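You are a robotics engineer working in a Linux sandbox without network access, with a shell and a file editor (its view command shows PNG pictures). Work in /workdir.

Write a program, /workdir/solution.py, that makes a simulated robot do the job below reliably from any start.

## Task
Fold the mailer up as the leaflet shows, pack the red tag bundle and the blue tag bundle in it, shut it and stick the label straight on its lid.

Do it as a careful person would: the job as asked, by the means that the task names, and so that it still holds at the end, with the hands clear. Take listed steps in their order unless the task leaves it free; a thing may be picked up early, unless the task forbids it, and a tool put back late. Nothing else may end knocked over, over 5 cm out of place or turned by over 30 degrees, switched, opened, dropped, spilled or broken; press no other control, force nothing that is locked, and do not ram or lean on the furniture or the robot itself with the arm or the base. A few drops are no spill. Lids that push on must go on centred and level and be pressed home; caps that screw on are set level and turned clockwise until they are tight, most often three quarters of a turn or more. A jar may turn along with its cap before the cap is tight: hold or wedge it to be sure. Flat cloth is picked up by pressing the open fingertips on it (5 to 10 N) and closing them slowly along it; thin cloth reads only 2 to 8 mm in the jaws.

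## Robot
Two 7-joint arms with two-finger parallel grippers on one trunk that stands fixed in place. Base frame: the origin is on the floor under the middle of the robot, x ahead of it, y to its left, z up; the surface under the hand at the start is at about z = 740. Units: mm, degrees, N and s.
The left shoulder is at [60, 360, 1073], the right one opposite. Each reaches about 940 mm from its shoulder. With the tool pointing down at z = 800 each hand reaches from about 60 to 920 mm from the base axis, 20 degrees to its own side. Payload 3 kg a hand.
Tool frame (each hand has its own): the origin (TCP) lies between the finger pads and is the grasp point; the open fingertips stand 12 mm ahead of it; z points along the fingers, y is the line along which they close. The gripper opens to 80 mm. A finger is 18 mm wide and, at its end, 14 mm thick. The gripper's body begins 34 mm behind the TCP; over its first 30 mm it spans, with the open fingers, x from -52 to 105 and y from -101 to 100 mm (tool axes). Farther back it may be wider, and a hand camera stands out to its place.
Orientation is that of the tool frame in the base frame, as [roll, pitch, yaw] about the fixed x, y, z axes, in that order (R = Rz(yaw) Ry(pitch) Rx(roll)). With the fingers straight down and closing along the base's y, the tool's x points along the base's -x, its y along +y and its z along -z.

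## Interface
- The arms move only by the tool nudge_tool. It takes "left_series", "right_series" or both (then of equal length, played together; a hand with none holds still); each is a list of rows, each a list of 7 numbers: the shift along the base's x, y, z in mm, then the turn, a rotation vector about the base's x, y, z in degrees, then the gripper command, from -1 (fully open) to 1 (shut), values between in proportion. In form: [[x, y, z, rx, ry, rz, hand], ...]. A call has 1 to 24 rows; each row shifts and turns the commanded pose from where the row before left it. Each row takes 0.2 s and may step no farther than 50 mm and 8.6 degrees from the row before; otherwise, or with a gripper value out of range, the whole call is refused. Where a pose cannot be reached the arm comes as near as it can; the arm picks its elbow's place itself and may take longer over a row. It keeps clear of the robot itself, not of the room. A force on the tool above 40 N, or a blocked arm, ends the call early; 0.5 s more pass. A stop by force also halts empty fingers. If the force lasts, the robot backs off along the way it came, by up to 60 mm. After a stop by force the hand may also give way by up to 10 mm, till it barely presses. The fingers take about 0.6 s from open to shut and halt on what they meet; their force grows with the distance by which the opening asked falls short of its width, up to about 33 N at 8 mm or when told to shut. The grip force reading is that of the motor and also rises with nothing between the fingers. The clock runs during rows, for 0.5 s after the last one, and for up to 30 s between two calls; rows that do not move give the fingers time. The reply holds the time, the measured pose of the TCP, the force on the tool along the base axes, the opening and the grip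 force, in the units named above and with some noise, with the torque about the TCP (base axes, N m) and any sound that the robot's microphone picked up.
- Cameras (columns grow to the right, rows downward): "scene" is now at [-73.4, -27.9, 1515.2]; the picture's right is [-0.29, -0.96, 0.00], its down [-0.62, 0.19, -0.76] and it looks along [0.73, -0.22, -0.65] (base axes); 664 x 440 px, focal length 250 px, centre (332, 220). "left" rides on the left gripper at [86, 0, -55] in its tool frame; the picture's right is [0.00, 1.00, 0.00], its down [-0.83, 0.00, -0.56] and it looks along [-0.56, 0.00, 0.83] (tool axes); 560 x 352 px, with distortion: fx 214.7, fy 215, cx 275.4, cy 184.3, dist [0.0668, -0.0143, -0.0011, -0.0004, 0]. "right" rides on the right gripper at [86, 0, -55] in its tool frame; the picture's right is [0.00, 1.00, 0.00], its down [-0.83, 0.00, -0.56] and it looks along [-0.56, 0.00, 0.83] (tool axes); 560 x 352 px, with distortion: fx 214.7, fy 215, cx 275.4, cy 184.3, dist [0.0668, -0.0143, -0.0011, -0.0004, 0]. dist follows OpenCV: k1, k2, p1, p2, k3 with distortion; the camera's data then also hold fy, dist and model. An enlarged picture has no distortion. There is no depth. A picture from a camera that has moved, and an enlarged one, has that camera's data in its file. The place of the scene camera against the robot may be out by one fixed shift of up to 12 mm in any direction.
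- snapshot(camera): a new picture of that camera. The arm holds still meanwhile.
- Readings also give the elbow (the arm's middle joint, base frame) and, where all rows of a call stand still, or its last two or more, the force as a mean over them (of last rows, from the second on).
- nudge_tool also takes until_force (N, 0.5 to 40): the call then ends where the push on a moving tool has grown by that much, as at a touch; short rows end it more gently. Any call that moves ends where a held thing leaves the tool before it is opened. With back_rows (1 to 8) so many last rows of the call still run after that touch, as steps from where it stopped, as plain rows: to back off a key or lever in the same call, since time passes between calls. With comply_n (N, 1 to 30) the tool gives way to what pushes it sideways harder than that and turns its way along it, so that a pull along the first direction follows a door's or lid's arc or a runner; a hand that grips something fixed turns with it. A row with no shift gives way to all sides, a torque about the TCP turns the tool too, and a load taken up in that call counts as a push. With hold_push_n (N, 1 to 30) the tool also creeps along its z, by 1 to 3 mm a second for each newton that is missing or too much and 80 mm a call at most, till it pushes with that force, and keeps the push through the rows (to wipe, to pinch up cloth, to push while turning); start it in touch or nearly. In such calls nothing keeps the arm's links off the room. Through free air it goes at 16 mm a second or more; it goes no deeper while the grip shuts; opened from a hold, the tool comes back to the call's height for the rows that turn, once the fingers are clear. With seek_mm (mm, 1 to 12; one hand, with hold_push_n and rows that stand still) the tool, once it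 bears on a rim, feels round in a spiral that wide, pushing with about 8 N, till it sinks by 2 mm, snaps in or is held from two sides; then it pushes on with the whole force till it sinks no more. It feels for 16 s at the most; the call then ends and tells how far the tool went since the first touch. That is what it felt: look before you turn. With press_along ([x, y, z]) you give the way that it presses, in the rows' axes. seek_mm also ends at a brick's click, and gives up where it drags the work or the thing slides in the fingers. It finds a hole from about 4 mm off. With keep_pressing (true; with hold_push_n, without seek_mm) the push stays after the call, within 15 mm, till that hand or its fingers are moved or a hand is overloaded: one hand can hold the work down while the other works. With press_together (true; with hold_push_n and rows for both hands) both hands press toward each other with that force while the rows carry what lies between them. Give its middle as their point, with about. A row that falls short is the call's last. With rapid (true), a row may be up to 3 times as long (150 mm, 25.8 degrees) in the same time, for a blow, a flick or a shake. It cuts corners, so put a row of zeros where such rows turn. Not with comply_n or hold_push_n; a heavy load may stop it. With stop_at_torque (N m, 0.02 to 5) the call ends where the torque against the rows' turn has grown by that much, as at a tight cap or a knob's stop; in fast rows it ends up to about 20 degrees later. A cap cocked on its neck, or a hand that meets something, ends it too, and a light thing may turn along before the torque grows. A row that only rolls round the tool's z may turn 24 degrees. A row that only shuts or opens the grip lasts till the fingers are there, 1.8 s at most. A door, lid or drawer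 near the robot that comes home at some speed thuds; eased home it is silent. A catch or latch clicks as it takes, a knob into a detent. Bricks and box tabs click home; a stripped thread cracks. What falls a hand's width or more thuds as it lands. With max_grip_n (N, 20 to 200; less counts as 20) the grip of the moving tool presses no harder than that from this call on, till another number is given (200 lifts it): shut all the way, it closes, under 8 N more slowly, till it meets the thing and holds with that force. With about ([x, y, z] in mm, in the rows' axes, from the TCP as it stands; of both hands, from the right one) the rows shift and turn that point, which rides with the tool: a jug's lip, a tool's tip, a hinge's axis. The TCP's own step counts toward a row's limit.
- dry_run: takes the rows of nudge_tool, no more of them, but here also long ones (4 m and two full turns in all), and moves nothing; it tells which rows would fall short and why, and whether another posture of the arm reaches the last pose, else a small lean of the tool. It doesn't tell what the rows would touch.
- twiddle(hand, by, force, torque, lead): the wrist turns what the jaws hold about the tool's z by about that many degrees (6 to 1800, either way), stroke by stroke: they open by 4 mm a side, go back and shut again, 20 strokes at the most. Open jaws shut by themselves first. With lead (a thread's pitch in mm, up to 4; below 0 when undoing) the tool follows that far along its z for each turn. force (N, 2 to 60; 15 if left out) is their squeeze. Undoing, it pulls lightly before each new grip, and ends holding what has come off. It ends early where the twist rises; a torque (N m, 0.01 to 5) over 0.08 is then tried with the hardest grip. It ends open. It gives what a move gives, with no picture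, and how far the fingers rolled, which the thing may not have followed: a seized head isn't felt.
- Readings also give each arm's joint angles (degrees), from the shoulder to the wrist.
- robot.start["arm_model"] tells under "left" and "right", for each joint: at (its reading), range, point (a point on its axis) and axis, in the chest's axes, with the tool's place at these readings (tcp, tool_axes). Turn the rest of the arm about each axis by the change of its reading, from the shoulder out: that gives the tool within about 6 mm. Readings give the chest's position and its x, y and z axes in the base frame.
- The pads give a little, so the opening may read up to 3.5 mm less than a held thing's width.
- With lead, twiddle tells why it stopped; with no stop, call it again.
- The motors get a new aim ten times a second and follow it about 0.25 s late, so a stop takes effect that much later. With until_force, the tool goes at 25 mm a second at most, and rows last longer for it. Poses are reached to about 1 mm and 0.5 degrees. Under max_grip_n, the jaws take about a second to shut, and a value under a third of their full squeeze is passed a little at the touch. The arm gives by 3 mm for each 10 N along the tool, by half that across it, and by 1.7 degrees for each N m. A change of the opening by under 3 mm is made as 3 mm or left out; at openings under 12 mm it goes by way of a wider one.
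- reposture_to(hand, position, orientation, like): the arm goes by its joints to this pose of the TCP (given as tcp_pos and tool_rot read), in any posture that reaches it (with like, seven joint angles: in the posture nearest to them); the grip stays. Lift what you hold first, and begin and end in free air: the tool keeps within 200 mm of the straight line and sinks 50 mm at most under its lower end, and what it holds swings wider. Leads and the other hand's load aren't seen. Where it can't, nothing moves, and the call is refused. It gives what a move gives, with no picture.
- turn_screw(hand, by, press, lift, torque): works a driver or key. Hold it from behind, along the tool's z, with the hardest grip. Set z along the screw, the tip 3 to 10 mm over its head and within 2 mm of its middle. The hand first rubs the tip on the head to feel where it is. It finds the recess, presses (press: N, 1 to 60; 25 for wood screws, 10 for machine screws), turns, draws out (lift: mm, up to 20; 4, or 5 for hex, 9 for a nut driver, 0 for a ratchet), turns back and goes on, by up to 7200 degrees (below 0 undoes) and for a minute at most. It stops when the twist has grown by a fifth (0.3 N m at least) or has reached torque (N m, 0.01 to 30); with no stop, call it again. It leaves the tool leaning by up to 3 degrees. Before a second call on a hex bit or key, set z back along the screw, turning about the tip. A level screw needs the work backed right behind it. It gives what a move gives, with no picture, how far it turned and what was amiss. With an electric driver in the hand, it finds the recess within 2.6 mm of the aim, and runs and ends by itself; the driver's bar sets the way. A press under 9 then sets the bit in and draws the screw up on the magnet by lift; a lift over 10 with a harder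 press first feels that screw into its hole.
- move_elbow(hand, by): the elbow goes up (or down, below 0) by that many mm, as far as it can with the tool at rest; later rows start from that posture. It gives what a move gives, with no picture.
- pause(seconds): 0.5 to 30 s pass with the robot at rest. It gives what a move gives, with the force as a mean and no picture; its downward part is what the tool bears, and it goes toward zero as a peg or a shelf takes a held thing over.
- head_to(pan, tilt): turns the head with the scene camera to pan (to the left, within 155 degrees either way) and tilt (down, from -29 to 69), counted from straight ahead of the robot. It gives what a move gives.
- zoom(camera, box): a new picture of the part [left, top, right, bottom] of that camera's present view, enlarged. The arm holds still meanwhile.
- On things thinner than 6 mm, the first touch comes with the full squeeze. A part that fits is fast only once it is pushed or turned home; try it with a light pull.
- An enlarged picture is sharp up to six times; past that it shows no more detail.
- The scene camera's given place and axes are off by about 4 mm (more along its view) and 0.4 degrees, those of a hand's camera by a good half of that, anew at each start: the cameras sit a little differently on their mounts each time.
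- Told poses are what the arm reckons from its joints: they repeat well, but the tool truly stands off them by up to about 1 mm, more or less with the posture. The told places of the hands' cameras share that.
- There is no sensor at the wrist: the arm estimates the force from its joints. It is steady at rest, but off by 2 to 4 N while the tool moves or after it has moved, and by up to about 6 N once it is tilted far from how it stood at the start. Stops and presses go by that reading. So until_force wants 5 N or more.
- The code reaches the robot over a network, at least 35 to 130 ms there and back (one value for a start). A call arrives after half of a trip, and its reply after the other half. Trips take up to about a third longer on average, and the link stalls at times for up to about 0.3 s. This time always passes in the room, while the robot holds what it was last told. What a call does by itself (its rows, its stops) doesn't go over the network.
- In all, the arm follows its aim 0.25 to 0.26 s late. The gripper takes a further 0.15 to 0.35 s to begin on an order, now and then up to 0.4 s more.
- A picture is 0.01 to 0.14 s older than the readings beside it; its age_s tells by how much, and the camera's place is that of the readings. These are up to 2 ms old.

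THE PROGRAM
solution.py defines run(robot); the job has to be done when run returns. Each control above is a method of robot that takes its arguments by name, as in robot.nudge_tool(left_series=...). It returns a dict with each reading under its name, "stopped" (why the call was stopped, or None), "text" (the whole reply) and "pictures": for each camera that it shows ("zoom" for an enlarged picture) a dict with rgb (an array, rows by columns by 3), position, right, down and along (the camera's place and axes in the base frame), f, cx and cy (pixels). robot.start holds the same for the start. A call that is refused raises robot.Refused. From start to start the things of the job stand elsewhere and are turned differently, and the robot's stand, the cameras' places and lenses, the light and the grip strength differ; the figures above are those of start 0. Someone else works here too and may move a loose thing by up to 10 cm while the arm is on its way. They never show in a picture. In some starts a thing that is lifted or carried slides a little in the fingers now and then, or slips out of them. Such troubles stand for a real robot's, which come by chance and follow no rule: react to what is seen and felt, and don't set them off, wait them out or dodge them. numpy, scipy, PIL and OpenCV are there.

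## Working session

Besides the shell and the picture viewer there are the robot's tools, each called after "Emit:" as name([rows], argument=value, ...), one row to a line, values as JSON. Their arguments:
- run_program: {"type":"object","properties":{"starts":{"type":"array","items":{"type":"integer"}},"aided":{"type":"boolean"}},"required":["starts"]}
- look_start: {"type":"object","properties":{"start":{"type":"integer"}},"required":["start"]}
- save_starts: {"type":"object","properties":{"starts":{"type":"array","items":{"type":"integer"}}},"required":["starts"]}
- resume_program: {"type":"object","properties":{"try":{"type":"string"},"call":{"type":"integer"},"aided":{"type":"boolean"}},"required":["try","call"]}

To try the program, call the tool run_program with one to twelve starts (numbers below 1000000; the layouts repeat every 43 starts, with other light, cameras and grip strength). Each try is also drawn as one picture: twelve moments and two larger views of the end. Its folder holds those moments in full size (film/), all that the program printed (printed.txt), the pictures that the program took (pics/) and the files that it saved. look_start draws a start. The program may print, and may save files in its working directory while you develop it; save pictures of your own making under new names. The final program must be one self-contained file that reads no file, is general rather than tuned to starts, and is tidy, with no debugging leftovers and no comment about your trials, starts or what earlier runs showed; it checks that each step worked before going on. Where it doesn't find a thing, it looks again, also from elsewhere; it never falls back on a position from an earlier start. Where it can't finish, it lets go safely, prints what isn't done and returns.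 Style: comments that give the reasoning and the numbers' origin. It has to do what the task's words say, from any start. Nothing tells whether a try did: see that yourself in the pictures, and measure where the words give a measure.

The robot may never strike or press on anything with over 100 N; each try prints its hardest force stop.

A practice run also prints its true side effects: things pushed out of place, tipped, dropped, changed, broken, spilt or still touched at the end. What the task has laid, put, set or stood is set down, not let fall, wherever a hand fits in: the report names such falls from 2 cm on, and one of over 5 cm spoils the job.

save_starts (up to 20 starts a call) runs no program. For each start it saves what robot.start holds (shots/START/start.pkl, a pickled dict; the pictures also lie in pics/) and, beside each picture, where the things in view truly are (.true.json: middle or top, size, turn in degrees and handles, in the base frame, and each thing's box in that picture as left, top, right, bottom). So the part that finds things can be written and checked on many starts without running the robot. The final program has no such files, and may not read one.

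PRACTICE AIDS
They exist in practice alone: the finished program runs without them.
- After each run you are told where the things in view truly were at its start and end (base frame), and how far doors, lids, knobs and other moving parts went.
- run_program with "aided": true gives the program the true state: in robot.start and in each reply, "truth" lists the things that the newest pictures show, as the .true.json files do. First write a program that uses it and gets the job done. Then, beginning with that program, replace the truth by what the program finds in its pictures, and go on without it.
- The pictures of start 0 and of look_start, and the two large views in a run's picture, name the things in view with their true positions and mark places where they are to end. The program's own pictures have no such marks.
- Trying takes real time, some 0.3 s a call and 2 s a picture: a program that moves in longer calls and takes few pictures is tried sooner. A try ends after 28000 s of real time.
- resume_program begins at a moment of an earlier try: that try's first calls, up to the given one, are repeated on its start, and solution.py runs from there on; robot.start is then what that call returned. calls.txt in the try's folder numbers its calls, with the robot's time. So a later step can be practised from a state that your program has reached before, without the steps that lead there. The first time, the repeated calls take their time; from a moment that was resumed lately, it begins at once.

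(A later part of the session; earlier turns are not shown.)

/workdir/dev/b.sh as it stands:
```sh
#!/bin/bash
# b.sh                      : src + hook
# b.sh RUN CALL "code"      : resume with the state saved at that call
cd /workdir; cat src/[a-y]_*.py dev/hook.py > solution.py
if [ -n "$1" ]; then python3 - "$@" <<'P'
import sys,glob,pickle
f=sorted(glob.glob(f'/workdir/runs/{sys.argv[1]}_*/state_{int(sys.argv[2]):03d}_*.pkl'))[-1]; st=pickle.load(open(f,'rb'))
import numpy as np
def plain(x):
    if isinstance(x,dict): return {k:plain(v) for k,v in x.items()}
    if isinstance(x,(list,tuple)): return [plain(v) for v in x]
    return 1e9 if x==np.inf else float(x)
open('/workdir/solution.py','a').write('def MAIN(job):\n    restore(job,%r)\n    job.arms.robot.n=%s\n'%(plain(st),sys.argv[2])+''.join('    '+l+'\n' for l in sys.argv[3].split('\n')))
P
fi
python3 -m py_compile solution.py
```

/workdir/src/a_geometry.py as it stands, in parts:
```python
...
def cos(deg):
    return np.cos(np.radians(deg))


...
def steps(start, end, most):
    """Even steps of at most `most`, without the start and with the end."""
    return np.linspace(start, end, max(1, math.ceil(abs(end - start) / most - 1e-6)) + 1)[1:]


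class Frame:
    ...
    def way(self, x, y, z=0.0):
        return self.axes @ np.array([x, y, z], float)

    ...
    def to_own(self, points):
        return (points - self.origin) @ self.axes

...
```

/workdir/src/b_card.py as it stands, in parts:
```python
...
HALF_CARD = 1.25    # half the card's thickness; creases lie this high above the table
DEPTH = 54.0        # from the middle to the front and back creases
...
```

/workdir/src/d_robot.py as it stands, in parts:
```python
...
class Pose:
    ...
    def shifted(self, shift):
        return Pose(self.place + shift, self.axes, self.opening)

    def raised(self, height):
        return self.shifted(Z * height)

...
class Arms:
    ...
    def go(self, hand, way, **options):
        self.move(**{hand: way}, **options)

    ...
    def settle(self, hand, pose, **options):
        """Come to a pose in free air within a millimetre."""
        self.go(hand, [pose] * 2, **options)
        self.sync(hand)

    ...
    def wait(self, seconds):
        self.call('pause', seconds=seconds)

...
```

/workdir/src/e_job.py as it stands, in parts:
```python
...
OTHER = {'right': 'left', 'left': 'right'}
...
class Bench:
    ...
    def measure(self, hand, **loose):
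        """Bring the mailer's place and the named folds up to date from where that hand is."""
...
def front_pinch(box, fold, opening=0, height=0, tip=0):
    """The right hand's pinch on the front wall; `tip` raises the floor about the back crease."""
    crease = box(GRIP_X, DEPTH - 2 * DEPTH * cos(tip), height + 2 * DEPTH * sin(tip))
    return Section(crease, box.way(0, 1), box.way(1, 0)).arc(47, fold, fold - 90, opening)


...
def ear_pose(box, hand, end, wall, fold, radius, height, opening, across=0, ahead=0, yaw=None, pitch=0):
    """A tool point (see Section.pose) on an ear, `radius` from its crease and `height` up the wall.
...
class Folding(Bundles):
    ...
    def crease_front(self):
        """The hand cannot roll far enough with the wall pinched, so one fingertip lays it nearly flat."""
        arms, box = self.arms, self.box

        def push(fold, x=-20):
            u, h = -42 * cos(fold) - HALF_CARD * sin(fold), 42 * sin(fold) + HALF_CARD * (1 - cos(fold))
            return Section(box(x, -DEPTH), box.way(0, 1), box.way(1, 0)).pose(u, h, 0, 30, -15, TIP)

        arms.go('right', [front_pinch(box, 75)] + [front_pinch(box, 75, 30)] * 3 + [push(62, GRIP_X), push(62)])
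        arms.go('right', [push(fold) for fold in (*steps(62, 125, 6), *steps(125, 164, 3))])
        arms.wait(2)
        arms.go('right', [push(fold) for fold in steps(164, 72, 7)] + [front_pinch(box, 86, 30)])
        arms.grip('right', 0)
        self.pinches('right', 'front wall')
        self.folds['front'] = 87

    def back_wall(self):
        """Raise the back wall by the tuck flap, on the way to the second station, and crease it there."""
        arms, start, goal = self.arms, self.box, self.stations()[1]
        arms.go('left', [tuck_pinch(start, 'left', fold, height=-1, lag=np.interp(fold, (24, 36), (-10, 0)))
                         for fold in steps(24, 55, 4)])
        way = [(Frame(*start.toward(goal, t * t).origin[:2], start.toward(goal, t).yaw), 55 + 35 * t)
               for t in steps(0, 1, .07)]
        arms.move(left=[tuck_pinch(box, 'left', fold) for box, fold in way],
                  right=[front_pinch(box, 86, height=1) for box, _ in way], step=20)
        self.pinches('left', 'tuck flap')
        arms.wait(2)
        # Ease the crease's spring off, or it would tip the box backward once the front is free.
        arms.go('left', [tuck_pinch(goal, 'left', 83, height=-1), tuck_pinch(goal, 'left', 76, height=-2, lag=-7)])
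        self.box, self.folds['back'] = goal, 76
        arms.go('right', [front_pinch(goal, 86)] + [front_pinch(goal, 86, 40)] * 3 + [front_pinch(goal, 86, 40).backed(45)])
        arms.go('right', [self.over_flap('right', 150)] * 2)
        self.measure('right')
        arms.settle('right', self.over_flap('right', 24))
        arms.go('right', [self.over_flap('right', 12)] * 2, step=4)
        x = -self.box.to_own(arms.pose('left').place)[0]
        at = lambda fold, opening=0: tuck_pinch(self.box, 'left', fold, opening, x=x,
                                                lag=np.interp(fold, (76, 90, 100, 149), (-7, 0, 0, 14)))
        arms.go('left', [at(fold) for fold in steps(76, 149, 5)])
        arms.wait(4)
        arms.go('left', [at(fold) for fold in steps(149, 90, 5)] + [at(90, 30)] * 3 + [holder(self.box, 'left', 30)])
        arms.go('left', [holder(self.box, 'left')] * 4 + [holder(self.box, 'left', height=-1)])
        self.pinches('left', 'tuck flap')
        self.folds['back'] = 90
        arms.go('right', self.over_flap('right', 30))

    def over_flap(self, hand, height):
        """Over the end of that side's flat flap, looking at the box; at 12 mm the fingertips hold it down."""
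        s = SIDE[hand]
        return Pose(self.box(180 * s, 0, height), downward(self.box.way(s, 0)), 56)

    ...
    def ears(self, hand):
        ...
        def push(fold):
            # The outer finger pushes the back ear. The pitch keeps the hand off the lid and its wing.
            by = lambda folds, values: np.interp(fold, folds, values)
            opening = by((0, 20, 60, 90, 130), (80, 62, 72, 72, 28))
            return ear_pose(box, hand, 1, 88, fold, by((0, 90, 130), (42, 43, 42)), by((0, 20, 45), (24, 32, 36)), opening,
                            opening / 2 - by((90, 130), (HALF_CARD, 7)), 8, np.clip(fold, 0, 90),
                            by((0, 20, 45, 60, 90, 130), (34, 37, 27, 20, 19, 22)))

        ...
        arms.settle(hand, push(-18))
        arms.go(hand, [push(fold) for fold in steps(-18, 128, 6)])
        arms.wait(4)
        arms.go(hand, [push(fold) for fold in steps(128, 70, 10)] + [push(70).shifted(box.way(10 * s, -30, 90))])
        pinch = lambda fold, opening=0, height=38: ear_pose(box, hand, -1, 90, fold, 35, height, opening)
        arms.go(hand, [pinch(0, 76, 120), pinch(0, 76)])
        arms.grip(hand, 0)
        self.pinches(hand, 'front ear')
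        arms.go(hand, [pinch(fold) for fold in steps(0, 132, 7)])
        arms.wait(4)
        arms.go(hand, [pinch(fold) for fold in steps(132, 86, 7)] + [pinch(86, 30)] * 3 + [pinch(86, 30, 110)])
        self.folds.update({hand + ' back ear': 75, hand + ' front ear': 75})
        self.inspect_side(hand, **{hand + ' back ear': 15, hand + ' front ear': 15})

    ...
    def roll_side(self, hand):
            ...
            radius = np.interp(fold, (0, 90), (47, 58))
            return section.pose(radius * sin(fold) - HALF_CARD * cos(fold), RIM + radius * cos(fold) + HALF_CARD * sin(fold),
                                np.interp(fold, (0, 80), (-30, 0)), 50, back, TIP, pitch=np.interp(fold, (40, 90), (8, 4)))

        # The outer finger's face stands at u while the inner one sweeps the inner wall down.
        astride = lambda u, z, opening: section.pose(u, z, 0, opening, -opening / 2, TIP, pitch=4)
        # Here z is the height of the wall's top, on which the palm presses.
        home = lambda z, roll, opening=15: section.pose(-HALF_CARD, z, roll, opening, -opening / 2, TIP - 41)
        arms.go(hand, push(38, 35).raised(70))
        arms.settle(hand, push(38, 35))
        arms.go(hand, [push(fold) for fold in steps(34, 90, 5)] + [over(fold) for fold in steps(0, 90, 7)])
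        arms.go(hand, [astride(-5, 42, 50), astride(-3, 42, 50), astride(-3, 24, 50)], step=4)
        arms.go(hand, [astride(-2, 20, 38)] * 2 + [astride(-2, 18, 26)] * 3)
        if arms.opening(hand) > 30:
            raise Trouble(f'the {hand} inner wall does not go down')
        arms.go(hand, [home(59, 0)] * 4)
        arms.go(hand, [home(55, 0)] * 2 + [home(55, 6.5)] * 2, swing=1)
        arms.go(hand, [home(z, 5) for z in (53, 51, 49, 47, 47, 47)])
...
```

View /workdir/t.png

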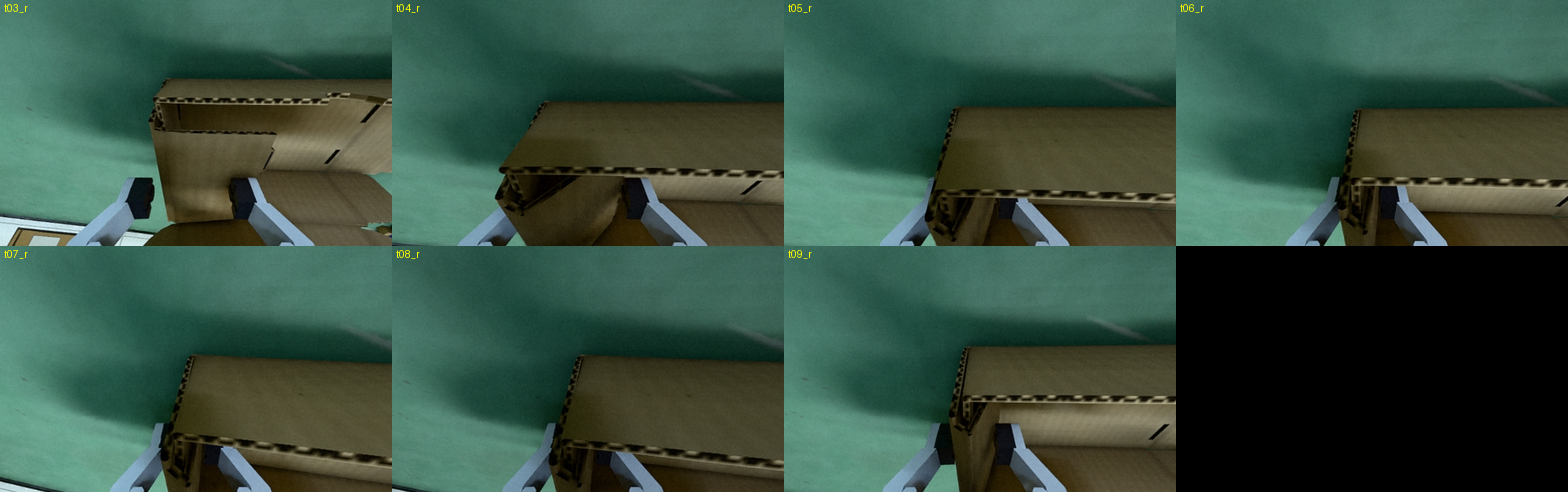

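```bash
cd /workdir; python3 - <<'E'
p='src/e_job.py'; s=open(p).read()
s=s.replace('''steps(125, 164, 3))])
        arms.wait(2)
        arms.go('right', [push(fold) for fold in steps(164, 72, 7)] + [front_pinch(box, 86, 30)])
''','''steps(125, 152, 3))])
        for fold in (158, 164, 170):    # from 140 degrees on the ears bear on the side flaps and give slowly
            arms.go('right', [push(fold - 3), push(fold)])
            arms.wait(2)
        arms.go('right', [push(fold) for fold in steps(170, 72, 7)] + [front_pinch(box, 86, 30)])
''')
s=s.replace('''        self.folds['front'] = 87
''','''        self.folds.update({'front': 87, 'right front ear': -30, 'left front ear': -30})
''')
s=s.replace('''        arms.go(hand, [pinch(fold) for fold in steps(0, 132, 7)])
        arms.wait(4)
        arms.go(hand, [pinch(fold) for fold in steps(132, 86, 7)] + [pinch(86, 30)] * 3 + [pinch(86, 30, 110)])
        self.folds.update({hand + ' back ear': 75, hand + ' front ear': 75})
''','''
        def sweep(fold, height=38):
            # Beyond square, the outer finger's front corner pushes on alone. An ear that stuck out over
            # the side flap would be lifted by it, and would tip the front wall outward.
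            corner = ear_pose(box, hand, -1, 90, fold, np.interp(fold, (90, 120), (26, 38)), height, 24, 12 - HALF_CARD, yaw=90)
            return corner.shifted(box.way(0, 9 - HALF_CARD * cos(fold)))

        arms.go(hand, [pinch(fold) for fold in steps(0, 90, 7)] + [pinch(90, 8), sweep(90), sweep(90)])
        arms.go(hand, [sweep(fold) for fold in steps(90, 152, 6)])
        arms.wait(3)
        arms.go(hand, [sweep(fold) for fold in steps(152, 78, 8)] + [sweep(78, 110)])
        self.folds.update({hand + ' back ear': 75, hand + ' front ear': 88})
''')
s=s.replace("        self.measure('right')\n        arms.settle('right', self.over_flap('right', 24))","        self.measure('right', right_front_ear=20, left_front_ear=20)\n        arms.settle('right', self.over_flap('right', 24))")
open(p,'w').write(s)
E
dev/b.sh 092 103 "job.crease_front(); peek(job,None,('right','scene'))
job.back_wall(); job.ears('right'); peek(job,None,('right','scene'))
job.raise_side('right'); peek(job,None,('right','scene'))
trace(job,only=(3,5,6,8,9)); job.roll_side('right')"
```

```text
(no output)
```

Emit:
resume_program(try="runs/092_start9", call=103, aided=true)

```text
start 9: the program ran to its end; ended at 356 s after 73 calls; force stops 1, the hardest at 40 N; side effects: order box flap is still touched; order box right inner is still touched; picture: runs/095_start9/film.png
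truly, at the start (base frame, mm): mailer middle [561.0, -145.0, 741.0], turned -88.0 degrees; red tag bundle middle [630.0, 182.0, 748.0], turned -117.0 degrees; mailer inside top [565.0, -145.0, 743.0], turned -88.0 degrees; blue tag bundle middle [755.0, 134.0, 748.0], turned -159.0 degrees; label middle [728.0, -439.0, 815.0], turned -119.0 degrees; mailer right back ear middle [646.0, -251.0, 741.0], turned to 0.0 degrees (shut 90.0, open 0.0); mailer right wall top middle [566.0, -294.0, 741.0], turned to 0.0 degrees (shut 90.0, open 0.0); mailer right inner wall middle [567.0, -326.0, 741.0], turned to 0.0 degrees (shut 90.0, open 0.0); mailer right outer wall middle [565.0, -262.0, 741.0], turned to -0.0 degrees (shut 90.0, open 0.0); mailer right lid wing middle [728.0, -238.0, 741.0], turned to 0.0 degrees (shut 90.0, open 0.0); mailer right front ear middle [483.0, -257.0, 741.0], turned to -0.0 degrees (shut 90.0, open 0.0); mailer back wall middle [644.0, -143.0, 741.0], turned to -0.0 degrees (shut 90.0, open 0.0); label feeder middle [764.0, -458.0, 777.0], turned -119.0 degrees; mailer lid middle [724.0, -140.0, 741.0], turned to -0.0 degrees (shut 90.0, open 0.0); mailer left inner wall middle [555.0, 35.0, 741.0], turned to 0.0 degrees (shut 90.0, open 0.0); mailer front wall middle [479.0, -148.0, 741.0], turned to 0.0 degrees (shut 90.0, open 0.0)
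truly, at the end (base frame, mm): mailer middle [591.0, 52.0, 742.0], turned -71.0 degrees; red tag bundle middle [489.0, 486.0, 748.0], turned -90.0 degrees; mailer inside top [595.0, 53.0, 744.0], turned -71.0 degrees; blue tag bundle middle [488.0, 376.0, 748.0], turned 90.0 degrees; mailer right inner wall middle [615.0, -17.0, 777.0], turned to 88.4 degrees (shut 90.0, open 0.0); mailer right outer wall middle [620.0, -33.0, 771.0], turned to 88.0 degrees (shut 90.0, open 0.0); mailer right wall top middle [619.0, -30.0, 801.0], turned to 69.0 degrees (shut 90.0, open 0.0); mailer right front ear middle [588.0, -39.0, 771.0], turned to 89.2 degrees (shut 90.0, open 0.0); mailer right back ear middle [647.0, -19.0, 769.0], turned to 89.4 degrees (shut 90.0, open 0.0); mailer tuck flap middle [631.0, 67.0, 928.0], turned to -1.0 degrees (shut 90.0, open 0.0); mailer right lid wing middle [669.0, -24.0, 853.0], turned to -1.5 degrees (shut 90.0, open 0.0); mailer front wall middle [538.0, 34.0, 770.0], turned to 86.0 degrees (shut 90.0, open 0.0); mailer left lid wing middle [605.0, 161.0, 851.0], turned to 0.1 degrees (shut 90.0, open 0.0); mailer back wall middle [641.0, 69.0, 771.0], turned to 91.4 degrees (shut 90.0, open 0.0); mailer lid middle [637.0, 68.0, 851.0], turned to 3.3 degrees (shut 90.0, open 0.0); mailer left back ear middle [607.0, 172.0, 769.0], turned to -1.1 degrees (shut 90.0, open 0.0)
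truly, parts that move: mailer right back ear turns from 90 (shut) to 0 (open) degrees: 0 at the start, -6.9 to 129.4 on the way, 89.4 at the end; mailer right wall top turns from 90 (shut) to 0 (open) degrees: 0 at the start, -0.1 to 98.2 on the way, 69 at the end; mailer right inner wall turns from 90 (shut) to 0 (open) degrees: 0 at the start, 0 to 106.7 on the way, 88.4 at the end; mailer right outer wall turns from 90 (shut) to 0 (open) degrees: -0 at the start, -0.1 to 90.4 on the way, 88 at the end; mailer right lid wing turns from 90 (shut) to 0 (open) degrees: 0 at the start, -1.7 to 0 on the way, -1.5 at the end; mailer right front ear turns from 90 (shut) to 0 (open) degrees: -0 at the start, -72.9 to 149.8 on the way, 89.2 at the end; mailer back wall turns from 90 (shut) to 0 (open) degrees: -0 at the start, -0 to 91.4 on the way, 91.4 at the end; mailer lid turns from 90 (shut) to 0 (open) degrees: -0 at the start, -0.5 to 15 on the way, 3.3 at the end
113 crease_front
  > None l [-50.7 235.7  90.1] e[-0.7  0.9  0.8] F[-2.9  4.9 -1.2] w2.8 r [ 51.2 -56.7  48.7] e[1.2 0.5 0.6] F[ 1.4 -2.1  1.6] w2.8 
       BW=23 FW=86 LFE=-37 L=3 RFE=-37 TF=8 @-4.0,1.2,0.0 t0
  123 measure r err 0.8,1.9,-0.6 n219 b0.02 RFE~-36 LFE~-12 | BW=70 L=7 RFE=-37 TF=6
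130 back_wall
  132 measure r err 0.2,1.8,-0.1 n236 b0.01  | BW=89 L=3 RFE=-37
  147 measure r err 0.5,1.3,-0.0 n260 b0.01 RBE~74 RFE~82 | BW=88 L=5 RBE=74 RFE=84
147 ears r
  > None l [-50.   50.7 202.8] e[-0.8 -0.7  1.1] F[-2.4  2.3  4.4] w2.8 r [181.6   1.8 150. ] e[0.6 0.3 0. ] F[ 2.2 -2.1  0.4] w55.6 
       BW=88 L=5 RBE=74 RFE=84 @0.5,1.3,-0.0 t0
  158 measure r err 1.4,1.9,0.1 n204 b0.01 RO~45 | BW=90 L=5 RBE=86 RFE=84 ROW=44
158 raise_side r
  > None l [-50.   45.4 202.5] e[-0.5 -0.6  0.8] F[-1.4 -0.6  3.1] w2.8 r [209.7  -6.1 170. ] e[-0.2 -1.1  0. ] F[-0.4  1.6  1. ] w56.4 
       BW=90 L=4 RBE=86 RFE=84 ROW=44 @1.4,1.9,0.1 t0
  > t03 r [70.  -8.  72.5] e[0.7 0.  0.6] F[ 1.5 -2.1  3. ] w50.3 
       BW=90 FW=85 L=5 RBE=90 RFE=90 RIW=11 ROW=90 RWT=82 @0.1,1.3,-0.9 t0
  > t05 r [77.9 -8.2 30.7] e[ 0.6 -0.2  0.3] F[2.  0.2 3. ] w26.5 
       BW=91 FW=86 L=4 RBE=90 RFE=90 RIW=60 ROW=90 RWT=98 @0.8,3.2,0.1 t0
   !169 ['stopped in row 4 (right hand): the held thing left the tool; the commanded pose is now the measured one']
  > t06 r [82.4 -8.  30.7] e[0.3 0.  0.3] F[ 3.4 -2.2  0.8] w13.6 
       BW=91 FW=86 L=4 RBE=90 RFE=90 RIW=104 ROW=90 RWT=70 @-1.1,3.8,-0.9 t0
  > t08 r [83.8 -6.5 28.2] e[-0.8  1.5 10.3] F[ 4.2 -6.7 21. ] w13.6 
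       BW=91 FW=86 L=4 RBE=90 RFE=90 RIW=107 ROW=90 RWT=70 @-0.8,4.8,0.1 t0
  > t09 r [83.4 -6.8 44.5] e[-1.6  1.2  0.5] F[-0.7 -0.1  0.8] w24.2 
       BW=91 FW=86 L=3 RBE=89 RFE=89 RIW=88 ROW=88 RWT=69 @2.1,3.8,0.1 t0
176 roll_side r
```

```bash
cd /workdir; python3 - <<'E'
p='src/e_job.py'; s=open(p).read()
s=s.replace('''        arms.go(hand, push(38, 35).raised(70))
''','''        # The wall's top only fits between front and back wall while these lean out by 1 to 4 degrees.
        held = arms.aim[OTHER[hand]]
        arms.go(OTHER[hand], held.shifted(box.way(0, DEPTH - box.to_own(held.place)[1])))
        arms.go(hand, push(38, 35).raised(70))
''')
open(p,'w').write(s)
E
dev/b.sh 095 158 "trace(job,only=(4,6,7,8,9,10)); job.roll_side('right')"; sed -n 150,160p runs/095*/calls.txt | tr '\n' ';'
```

```text
150 310.3 s reposture_to;151 311.9 s nudge_tool;152 313.6 s nudge_tool;153 315.6 s nudge_tool;154 319.2 s nudge_tool;155 322.9 s pause;156 325.1 s nudge_tool;157 328.3 s nudge_tool;158 328.4 s snapshot;159 328.7 s snapshot;160 328.9 s zoom;
```

Emit:
resume_program(try="runs/095_start9", call=158, aided=true)

```text
start 9: the program ran to its end; ended at 357 s after 18 calls; force stops 0; side effects: order box flap is still touched; order box right inner is still touched; picture: runs/096_start9/film.png
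truly, at the start (base frame, mm): mailer middle [561.0, -145.0, 741.0], turned -88.0 degrees; red tag bundle middle [630.0, 182.0, 748.0], turned -117.0 degrees; mailer inside top [565.0, -145.0, 743.0], turned -88.0 degrees; blue tag bundle middle [755.0, 134.0, 748.0], turned -159.0 degrees; label middle [728.0, -439.0, 815.0], turned -119.0 degrees; mailer right back ear middle [646.0, -251.0, 741.0], turned to 0.0 degrees (shut 90.0, open 0.0); mailer right wall top middle [566.0, -294.0, 741.0], turned to 0.0 degrees (shut 90.0, open 0.0); mailer right inner wall middle [567.0, -326.0, 741.0], turned to 0.0 degrees (shut 90.0, open 0.0); mailer right outer wall middle [565.0, -262.0, 741.0], turned to -0.0 degrees (shut 90.0, open 0.0); mailer right lid wing middle [728.0, -238.0, 741.0], turned to 0.0 degrees (shut 90.0, open 0.0); mailer right front ear middle [483.0, -257.0, 741.0], turned to -0.0 degrees (shut 90.0, open 0.0); mailer back wall middle [644.0, -143.0, 741.0], turned to -0.0 degrees (shut 90.0, open 0.0); label feeder middle [764.0, -458.0, 777.0], turned -119.0 degrees; mailer lid middle [724.0, -140.0, 741.0], turned to -0.0 degrees (shut 90.0, open 0.0); mailer left inner wall middle [555.0, 35.0, 741.0], turned to 0.0 degrees (shut 90.0, open 0.0); mailer front wall middle [479.0, -148.0, 741.0], turned to 0.0 degrees (shut 90.0, open 0.0)
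truly, at the end (base frame, mm): mailer middle [596.0, 53.0, 742.0], turned -71.0 degrees; red tag bundle middle [489.0, 486.0, 748.0], turned -90.0 degrees; mailer inside top [600.0, 55.0, 744.0], turned -71.0 degrees; blue tag bundle middle [488.0, 376.0, 748.0], turned 90.0 degrees; label middle [728.0, -439.0, 815.0], turned -119.0 degrees; mailer right front ear middle [593.0, -38.0, 771.0], turned to 89.2 degrees (shut 90.0, open 0.0); mailer right inner wall middle [620.0, -15.0, 776.0], turned to 86.4 degrees (shut 90.0, open 0.0); mailer right outer wall middle [625.0, -31.0, 771.0], turned to 88.2 degrees (shut 90.0, open 0.0); mailer right wall top middle [624.0, -29.0, 801.0], turned to 72.2 degrees (shut 90.0, open 0.0); mailer right back ear middle [652.0, -18.0, 769.0], turned to 89.4 degrees (shut 90.0, open 0.0); mailer tuck flap middle [638.0, 69.0, 928.0], turned to -0.5 degrees (shut 90.0, open 0.0); mailer front wall middle [544.0, 35.0, 770.0], turned to 86.1 degrees (shut 90.0, open 0.0); mailer right lid wing middle [675.0, -23.0, 853.0], turned to -1.3 degrees (shut 90.0, open 0.0); mailer left lid wing middle [611.0, 162.0, 851.0], turned to 0.1 degrees (shut 90.0, open 0.0); mailer lid middle [643.0, 70.0, 851.0], turned to 3.1 degrees (shut 90.0, open 0.0); mailer back wall middle [647.0, 71.0, 771.0], turned to 91.0 degrees (shut 90.0, open 0.0)
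truly, parts that move: mailer right back ear turns from 90 (shut) to 0 (open) degrees: 0 at the start, -6.9 to 129.4 on the way, 89.4 at the end; mailer right wall top turns from 90 (shut) to 0 (open) degrees: 0 at the start, -0.1 to 98.7 on the way, 72.2 at the end; mailer right inner wall turns from 90 (shut) to 0 (open) degrees: 0 at the start, 0 to 101.4 on the way, 86.4 at the end; mailer right outer wall turns from 90 (shut) to 0 (open) degrees: -0 at the start, -0.1 to 90.4 on the way, 88.2 at the end; mailer right lid wing turns from 90 (shut) to 0 (open) degrees: 0 at the start, -1.7 to 0 on the way, -1.3 at the end; mailer right front ear turns from 90 (shut) to 0 (open) degrees: -0 at the start, -72.9 to 149.8 on the way, 89.2 at the end; mailer back wall turns from 90 (shut) to 0 (open) degrees: -0 at the start, -0 to 91.1 on the way, 91 at the end; mailer lid turns from 90 (shut) to 0 (open) degrees: -0 at the start, -0 to 15 on the way, 3.1 at the end
  > t04 r [69.4 -8.3 72.3] e[ 0.1 -0.3  0.4] F[2.2 1.2 2. ] w50.3 
       BW=89 FW=85 L=5 RBE=90 RFE=90 RIW=10 ROW=90 RWT=82 @1.1,7.3,-0.9 t0
  > t06 r [77.  -7.4 31. ] e[-0.3  0.6  0.6] F[1.5 0.2 3.6] w25.6 
       BW=90 FW=86 L=5 RBE=90 RFE=90 RIW=59 ROW=90 RWT=99 @-0.4,8.9,-0.9 t0
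   !168 ['stopped in row 4 (right hand): the held thing left the tool; the commanded pose is now the measured one']
  > t07 r [82.7 -7.7 30.7] e[0.6 0.3 0.3] F[ 4.3 -0.7  1. ] w15.4 
       BW=90 FW=86 L=4 RBE=89 RFE=89 RIW=99 ROW=89 RWT=74 @-0.4,8.9,-0.9 t0
  > t08 r [83.5 -6.5 27.9] e[-1.8  1.5  2.2] F[-0.4 -0.1  4.5] w16.6 
       BW=90 FW=86 L=4 RBE=90 RFE=90 RIW=101 ROW=90 RWT=71 @0.5,8.5,0.1 t0
  > t09 r [83.8 -6.1 27.6] e[-0.8  1.9  9.7] F[ 3.5 -7.2 21.3] w16.2 
       BW=90 FW=86 L=4 RBE=90 RFE=89 RIW=101 ROW=89 RWT=72 @0.5,8.5,0.1 t0
  > t10 r [83.8 -7.1 44.4] e[-1.2  0.9  0.4] F[-0.7 -1.4 -0.2] w24.1 
       BW=91 FW=86 L=3 RBE=89 RFE=89 RIW=86 ROW=88 RWT=72 @2.7,8.8,0.1 t0
176 roll_side r
```

```bash
cd /workdir; ls; wc -l src/*.py dev/*.py; cat src/a_geometry.py src/b_card.py
```

```text
__pycache__
dev
pics
runs
shots
solution.py
src
start0
t.png
t0.png
t1.png
t2.png
tab.py
    76 src/a_geometry.py
   100 src/b_card.py
   246 src/c_vision.py
   187 src/d_robot.py
   536 src/e_job.py
   152 src/f_finish.py
    19 dev/a1.py
    17 dev/a2.py
    46 dev/card.py
    21 dev/chain.py
    67 dev/chk.py
    24 dev/col.py
    25 dev/e1.py
    24 dev/e2.py
    17 dev/e3.py
    17 dev/e4.py
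    39 dev/e5.py
    18 dev/e6.py
    10 dev/e7.py
    12 dev/e8.py
    12 dev/e9.py
    58 dev/fake.py
    23 dev/geo.py
    75 dev/hook.py
    15 dev/k1.py
    31 dev/k2.py
     7 dev/k3.py
    18 dev/k4.py
     4 dev/k5.py
     9 dev/k6.py
     9 dev/k7.py
    28 dev/kin.py
     7 dev/lay.py
     6 dev/lay2.py
    21 dev/lay3.py
   130 dev/lib.py
    14 dev/load.py
    13 dev/mont.py
     2 dev/r.py
    28 dev/s1.py
    81 dev/s2.py
    52 dev/s3.py
    64 dev/s4.py
    30 dev/s5.py
     7 dev/sim.py
     6 dev/top.py
    28 dev/util.py
    24 dev/v1.py
    16 dev/v2.py
    14 dev/v3.py
  2485 total
import contextlib
import math

import cv2
import numpy as np
from scipy import ndimage, optimize
from scipy.spatial.transform import Rotation

TABLE = 740.0       # height of the table top in the base frame
TOP_THICKNESS = 30.0
X, Y, Z = np.eye(3)


class Trouble(Exception):
    """A step did not work; the message says what was seen or felt."""


# ------------------------------------------------------------------ geometry

def cos(deg):
    return np.cos(np.radians(deg))


def sin(deg):
    return np.sin(np.radians(deg))


def wrap(deg, period=360):
    return (deg + period / 2) % period - period / 2


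def heading(deg):
    return np.array([cos(deg), sin(deg), 0.0])


def turn(axis, deg):
    return Rotation.from_rotvec(np.asarray(axis) * np.radians(deg) / np.linalg.norm(axis)).as_matrix()


def steps(start, end, most):
    """Even steps of at most `most`, without the start and with the end."""
    return np.linspace(start, end, max(1, math.ceil(abs(end - start) / most - 1e-6)) + 1)[1:]


class Frame:
    """A place on the table. Calling it turns its own coordinates (z above the table) into base ones."""

    def __init__(self, x, y, yaw):
        self.x, self.y, self.yaw = float(x), float(y), float(yaw)
        self.origin = np.array([x, y, TABLE])
        self.axes = np.array([heading(yaw), heading(yaw + 90), Z]).T

    def __call__(self, x, y, z=0.0):
        return self.origin + self.way(x, y, z)

    def way(self, x, y, z=0.0):
        return self.axes @ np.array([x, y, z], float)

    def to_base(self, points):
        return self.origin + points @ self.axes.T

    def to_own(self, points):
        return (points - self.origin) @ self.axes

    def toward(self, other, share):
        x, y, _ = self.origin + (other.origin - self.origin) * share
        return Frame(x, y, self.yaw + wrap(other.yaw - self.yaw) * share)

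    def gap(self, other, radius=100):
        """How far a point that far from the middle moves, at most, between the two places."""
        return np.linalg.norm(other.origin - self.origin) + radius * abs(np.radians(wrap(other.yaw - self.yaw)))

    def __str__(self):
        return f'({self.x:.1f}, {self.y:.1f}) turned {wrap(self.yaw):.1f}'


# ------------------------------------------------------------------ the mailer's shape
# Own axes: origin in the middle of the floor panel, x to the right, y toward the lid.
# All sizes are measured on top views of the flat blank.

HALF_CARD = 1.25    # half the card's thickness; creases lie this high above the table
DEPTH = 54.0        # from the middle to the front and back creases
WIDTH = 88.3        # from the middle to the side creases
WALL = 57.0         # height of the walls
LID = 104.6         # from the lid's crease to the tuck flap's
RIM = WALL + HALF_CARD


def oblong(x0, x1, y0, y1):
    return [(x0, y0), (x1, y0), (x1, y1), (x0, y1)]


def list_panels():
    """name: (parent, a point on the crease, the axis it folds up about, outline in the flat blank)."""
    ear = [(85, 57.5), (131.5, 57.5), (135.5, 61), (135.5, 94), (111, 108), (85, 109.5)]
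    wing = [(77, 114), (88, 115.5), (100, 124), (111, 138), (125.5, 158), (125.5, 192.5), (77, 210)]
    tuck = [(-72.5, 215.6), (72.5, 215.6), (72.5, 252), (58, 267), (-58, 267), (-72.5, 252)]
    panels = {'floor': (None, (0, 0), X, oblong(-WIDTH, WIDTH, -DEPTH, DEPTH)),
              'front': ('floor', (0, -DEPTH), -X, oblong(-85, 85, -111, -DEPTH)),
              'back': ('floor', (0, DEPTH), X, oblong(-85, 85, DEPTH, 111)),
              'lid': ('back', (0, 111), X, oblong(-77.5, 77.5, 111, 215.6)),
              'tuck': ('lid', (0, 215.6), X, tuck)}
    for side, s in (('right', 1), ('left', -1)):
        for name, parent, x, outline in (
                ('front ear', 'front', 85, [(x, -y) for x, y in ear]),
                ('back ear', 'back', 85, ear),
                ('wing', 'lid', 77, wing),
                ('outer', 'floor', WIDTH, oblong(WIDTH, 145.3, -55.7, 55.7)),
                ('top', side + ' outer', 145.3, oblong(145.3, 152, -52, 52)),
                ('inner', side + ' top', 152, [(152, -52), (209, -49), (209, 49), (152, 52)])):
            panels[f'{side} {name}'] = (parent, (s * x, 0), -s * Y, [(s * u, v) for u, v in outline])
    return panels


PANELS = list_panels()


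def panel_poses(folds):
    """One 4 x 4 matrix for each panel, from the flat blank to the mailer folded by these angles."""
    poses = {None: np.eye(4)}
    for name, (parent, point, axis, _) in PANELS.items():
        poses[name] = poses[parent]
        if folds.get(name):
            crease, fold = np.array([*point, HALF_CARD]), np.eye(4)
            fold[:3, :3] = turn(axis, folds[name])
            fold[:3, 3] = crease - fold[:3, :3] @ crease
            poses[name] = poses[parent] @ fold
    return np.array([poses[name] for name in PANELS])


class Shape:
    """Flat faces and points along their borders, each riding on one part (a panel) of a thing."""

    def __init__(self, outlines, heights, poses):
        self.poses, self.faces = poses, []
        border, inside = [], []
        for part, outline in enumerate(np.array(o, float) for o in outlines):
            for z in heights:
                self.faces.append((part, np.c_[outline, np.full(len(outline), z)]))
                for a, b in zip(outline, np.roll(outline, -1, 0)):
                    count = max(1, int(np.linalg.norm(b - a) / 5))
                    along = (b - a) / np.linalg.norm(b - a)
                    border += [(part, *(a + (b - a) * (k + .5) / count), z, *along, 0) for k in range(count)]
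            low, high = outline.min(0) + 5, outline.max(0) - 5
            inside += [(part, x, y, max(heights))
                       for x in np.linspace(low[0], high[0], int((high - low)[0] / 20) + 2)
                       for y in np.linspace(low[1], high[1], int((high - low)[1] / 20) + 2)
                       if cv2.pointPolygonTest(outline.astype(np.float32), (x, y), True) > 3]
        self.border, self.inside = np.array(border), np.array(inside)

    def place(self, rows, frame, folds):
        """Base coordinates of rows of (part, x, y, z)."""
        poses = self.poses(folds)[rows[:, 0].astype(int)]
        return frame.to_base(np.einsum('nij,nj->ni', poses[:, :3, :3], rows[:, 1:4]) + poses[:, :3, 3])

    def polygons(self, frame, folds):
        poses = self.poses(folds)
        return [frame.to_base(face @ poses[part, :3, :3].T + poses[part, :3, 3]) for part, face in self.faces]


MAILER = Shape([panel[3] for panel in PANELS.values()], (0, 2 * HALF_CARD), panel_poses)


def level_pose(folds):
    """Pose of a flat face at the height folds['z'], tipped about its y axis by folds['tip']."""
    pose = np.eye(4)
    pose[:3, :3], pose[2, 3] = turn(Y, folds.get('tip', 0)), folds['z']
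    return pose[None]


BUNDLE = Shape([oblong(-46, 46, -19.5, 19.5)], (0,), level_pose)    # the top tag
LABEL = Shape([oblong(-30, 30, -42.5, 42.5)], (0,), level_pose)     # its text reads upright from -y
BUNDLE_HEIGHT = 17.0
FEEDER_HEIGHT = 75.0
```

```bash
cd /workdir; cat src/d_robot.py
```

```text
# ------------------------------------------------------------------ moving

HANDS = ('left', 'right')
TIP = 12.4          # fingertips ahead of the TCP
FINGER = 14.0       # a fingertip's thickness
SHOULDER = {'left': np.array([60, 360, 1073.]), 'right': np.array([60, -360, 1073.])}


class Pose:
    """Place of the TCP, the tool's axes as columns, and the opening in mm."""

    def __init__(self, place, axes, opening):
        self.place, self.axes, self.opening = np.asarray(place, float), axes, opening

    def shifted(self, shift):
        return Pose(self.place + shift, self.axes, self.opening)

    def raised(self, height):
        return self.shifted(Z * height)

    def backed(self, distance):
        return self.shifted(-self.axes[:, 2] * distance)

    def opened(self, opening):
        return Pose(self.place, self.axes, opening)

    def turned(self, point, axis, deg):
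        rotation = turn(axis, deg)
        return Pose(point + rotation @ (self.place - point), rotation @ self.axes, self.opening)


def tool_axes(pointing, camera):
    """The fingers point along `pointing`, and the hand's camera stands out toward `camera`."""
    z = pointing / np.linalg.norm(pointing)
    x = camera - z * (camera @ z)
    x /= np.linalg.norm(x)
    return np.column_stack([x, np.cross(z, x), z])


def downward(camera, toward=X, lean=0.0):
    """Tool axes pointing down, with the wrist leaning by `lean` degrees `toward` a level direction."""
    return turn(np.cross(Z, toward), lean) @ tool_axes(-Z, camera)


def stretch(hand, pose):
    """Shoulder to wrist, from the arm model: the wrist is 207 behind the TCP and 88 aside; 719 is full stretch."""
    wrist = pose.backed(207).place - SHOULDER[hand]
    along = wrist @ pose.axes[:, 2]
    return np.hypot(along, np.sqrt(wrist @ wrist - along ** 2) - 88)


class Section:
    """An upright plane across a crease, in which a hand folds: u runs along `way`, h up from `origin`.

    The jaws close in that plane. `roll` leans the wrist toward +u, `pitch` toward the camera's side.
    """

    def __init__(self, origin, way, camera):
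        self.origin, self.way, self.camera = origin, way, camera

    def pose(self, u, h, roll, opening, across=0.0, ahead=0.0, pitch=0.0):
        """The point of the tool `across` toward +u and `ahead` of the TCP comes to (u, h)."""
        rolled = turn(np.cross(Z, self.way), roll)
        place = self.origin + self.way * u + Z * h - rolled @ (self.way * across - Z * ahead)
        return Pose(place, rolled @ downward(self.camera, self.camera, pitch), opening)

    def arc(self, radius, fold, *rest, **options):
        """The same for a point on a flap that lay toward -u and is folded up by `fold`."""
        return self.pose(-radius * cos(fold), HALF_CARD + radius * sin(fold), *rest, **options)


class Arms:
    """The robot's controls, with poses in place of rows."""

    def __init__(self, robot):
        self.robot, self.reply, self.heard = robot, robot.start, ''
        self.aim = {hand: self.pose(hand) for hand in HANDS}
        self.mounts = {camera: np.zeros(6) for camera in (*HANDS, 'scene')}

    def pose(self, hand):
        axes = Rotation.from_euler('xyz', self.reply[hand + '_tool_rot'], degrees=True).as_matrix()
        return Pose(self.reply[hand + '_tcp_pos'], axes, self.opening(hand))

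    def opening(self, hand):
        return self.reply[hand + '_gripper_width']

    def force(self, hand):
        return np.array(self.reply[hand + '_wrist_force'])

    def sync(self, *hands):
        """Rows count from the robot's own aim, which drifts from ours; at rest in free air it is the pose."""
        for hand in hands:
            self.aim[hand] = self.pose(hand).opened(self.aim[hand].opening)

    def call(self, control, **arguments):
        self.reply = getattr(self.robot, control)(**arguments)
        self.heard += ''.join(line for line in self.reply['text'].splitlines() if 'heard' in line)
        return self.reply

    def split(self, ways, step, swing):
        """For each hand, its aim and the poses from there on, all hands in step."""
        series = {hand: [self.aim[hand]] for hand in ways}
        for k in range(max(map(len, ways.values()))):
            legs = {hand: (series[hand][-1], way[min(k, len(way) - 1)]) for hand, way in ways.items()}
            count = max(1, *(math.ceil(max(np.linalg.norm(row[:3]) / step, np.linalg.norm(row[3:6]) / swing) - 1e-6)
                             for row in (self.row(*leg) for leg in legs.values())))
            for hand, (a, b) in legs.items():
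                row = np.array(self.row(a, b))
                series[hand] += [Pose(a.place + row[:3] * t,
                                      Rotation.from_rotvec(np.radians(row[3:6]) * t).as_matrix() @ a.axes, b.opening)
                                 for t in np.arange(1, count + 1) / count]
        return series

    @staticmethod
    def row(a, b):
        rotation = np.degrees(Rotation.from_matrix(b.axes @ a.axes.T).as_rotvec())
        return [*map(float, b.place - a.place), *map(float, rotation), float(np.clip(1 - b.opening / 40, -1, 1))]

    def move(self, left=None, right=None, step=40.0, swing=8.0, **options):
        """Take one hand or both through a pose or a list of poses; `step` and `swing` limit each 0.2 s."""
        ways = {hand: way if isinstance(way, list) else [way]
                for hand, way in zip(HANDS, (left, right)) if way is not None}
        for _ in range(6):
            series = self.split(ways, step, swing)
            for first in range(0, len(series[next(iter(ways))]) - 1, 24):
                part = {hand: poses[first:first + 25] for hand, poses in series.items()}
                reply = self.call('nudge_tool', **options, **{
                    hand + '_series': list(map(self.row, poses, poses[1:])) for hand, poses in part.items()})
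                self.aim.update({hand: poses[-1] for hand, poses in part.items()})
                if reply['stopped'] or 'out of reach' in reply['text']:
                    break
            else:
                return
            self.sync(*HANDS)
            if 'left the tool' not in reply['text']:
                raise Trouble(f"the {' and '.join(ways)} hand stopped: {reply['stopped'] or 'out of reach'}")
            # A flap that slides off both fingers also counts as a lost load. Go on from the nearest row;
            # the steps that do carry something check their grip themselves.
            done = np.argmin(sum(np.linalg.norm([self.row(self.pose(hand), pose) for pose in poses], axis=1)
                                 for hand, poses in ((h, [p.opened(40) for p in v]) for h, v in part.items())))
            ways = {hand: poses[first + done:] + poses[-1:] for hand, poses in series.items()}
        raise Trouble('the moves kept ending early')

    def go(self, hand, way, **options):
        self.move(**{hand: way}, **options)

    def grip(self, hand, opening, rows=4, **options):
        """Set the opening in place; the fingers take up to 0.6 s and start 0.15 to 0.75 s late."""
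        self.go(hand, [self.aim[hand].opened(opening)] * rows, **options)

    def settle(self, hand, pose, **options):
        """Come to a pose in free air within a millimetre."""
        self.go(hand, [pose] * 2, **options)
        self.sync(hand)

    def swing_to(self, hand, pose, *postures):
        """Go by the joints, in the first of these postures (seven angles) that the robot accepts."""
        orientation = Rotation.from_matrix(pose.axes).as_euler('xyz', degrees=True)
        for like in postures:
            try:
                reply = self.call('reposture_to', hand=hand, position=pose.place.tolist(),
                                  orientation=orientation.tolist(), like=list(map(float, like)))
            except self.robot.Refused as refusal:
                why = refusal
                continue
            self.sync(hand)
            if reply['stopped']:
                raise Trouble(f"the {hand} arm stopped: {reply['stopped']}")
            return
        raise Trouble(f'the {hand} arm cannot get there: {why}')

    def wait(self, seconds):
        self.call('pause', seconds=seconds)

    def look(self, camera):
        return View(self.robot.snapshot(camera=camera)['pictures'][camera], self.mounts[camera])

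    def zoom(self, view, centre, radius):
        """The scene camera's picture of that much round a point; `view` is a whole one from that camera."""
        middle = view.project(centre)
        half = min(radius * view.data['f'] / np.linalg.norm(centre - view.data['position']), view.width / 2 - 1)
        half = half * np.array([1, view.height / view.width])
        middle = np.clip(middle, half, (view.width - 1, view.height - 1) - half)
        box = [int(v) for v in (*(middle - half), *(middle + half))]
        return View(self.robot.zoom(camera='scene', box=box)['pictures']['zoom'])
```

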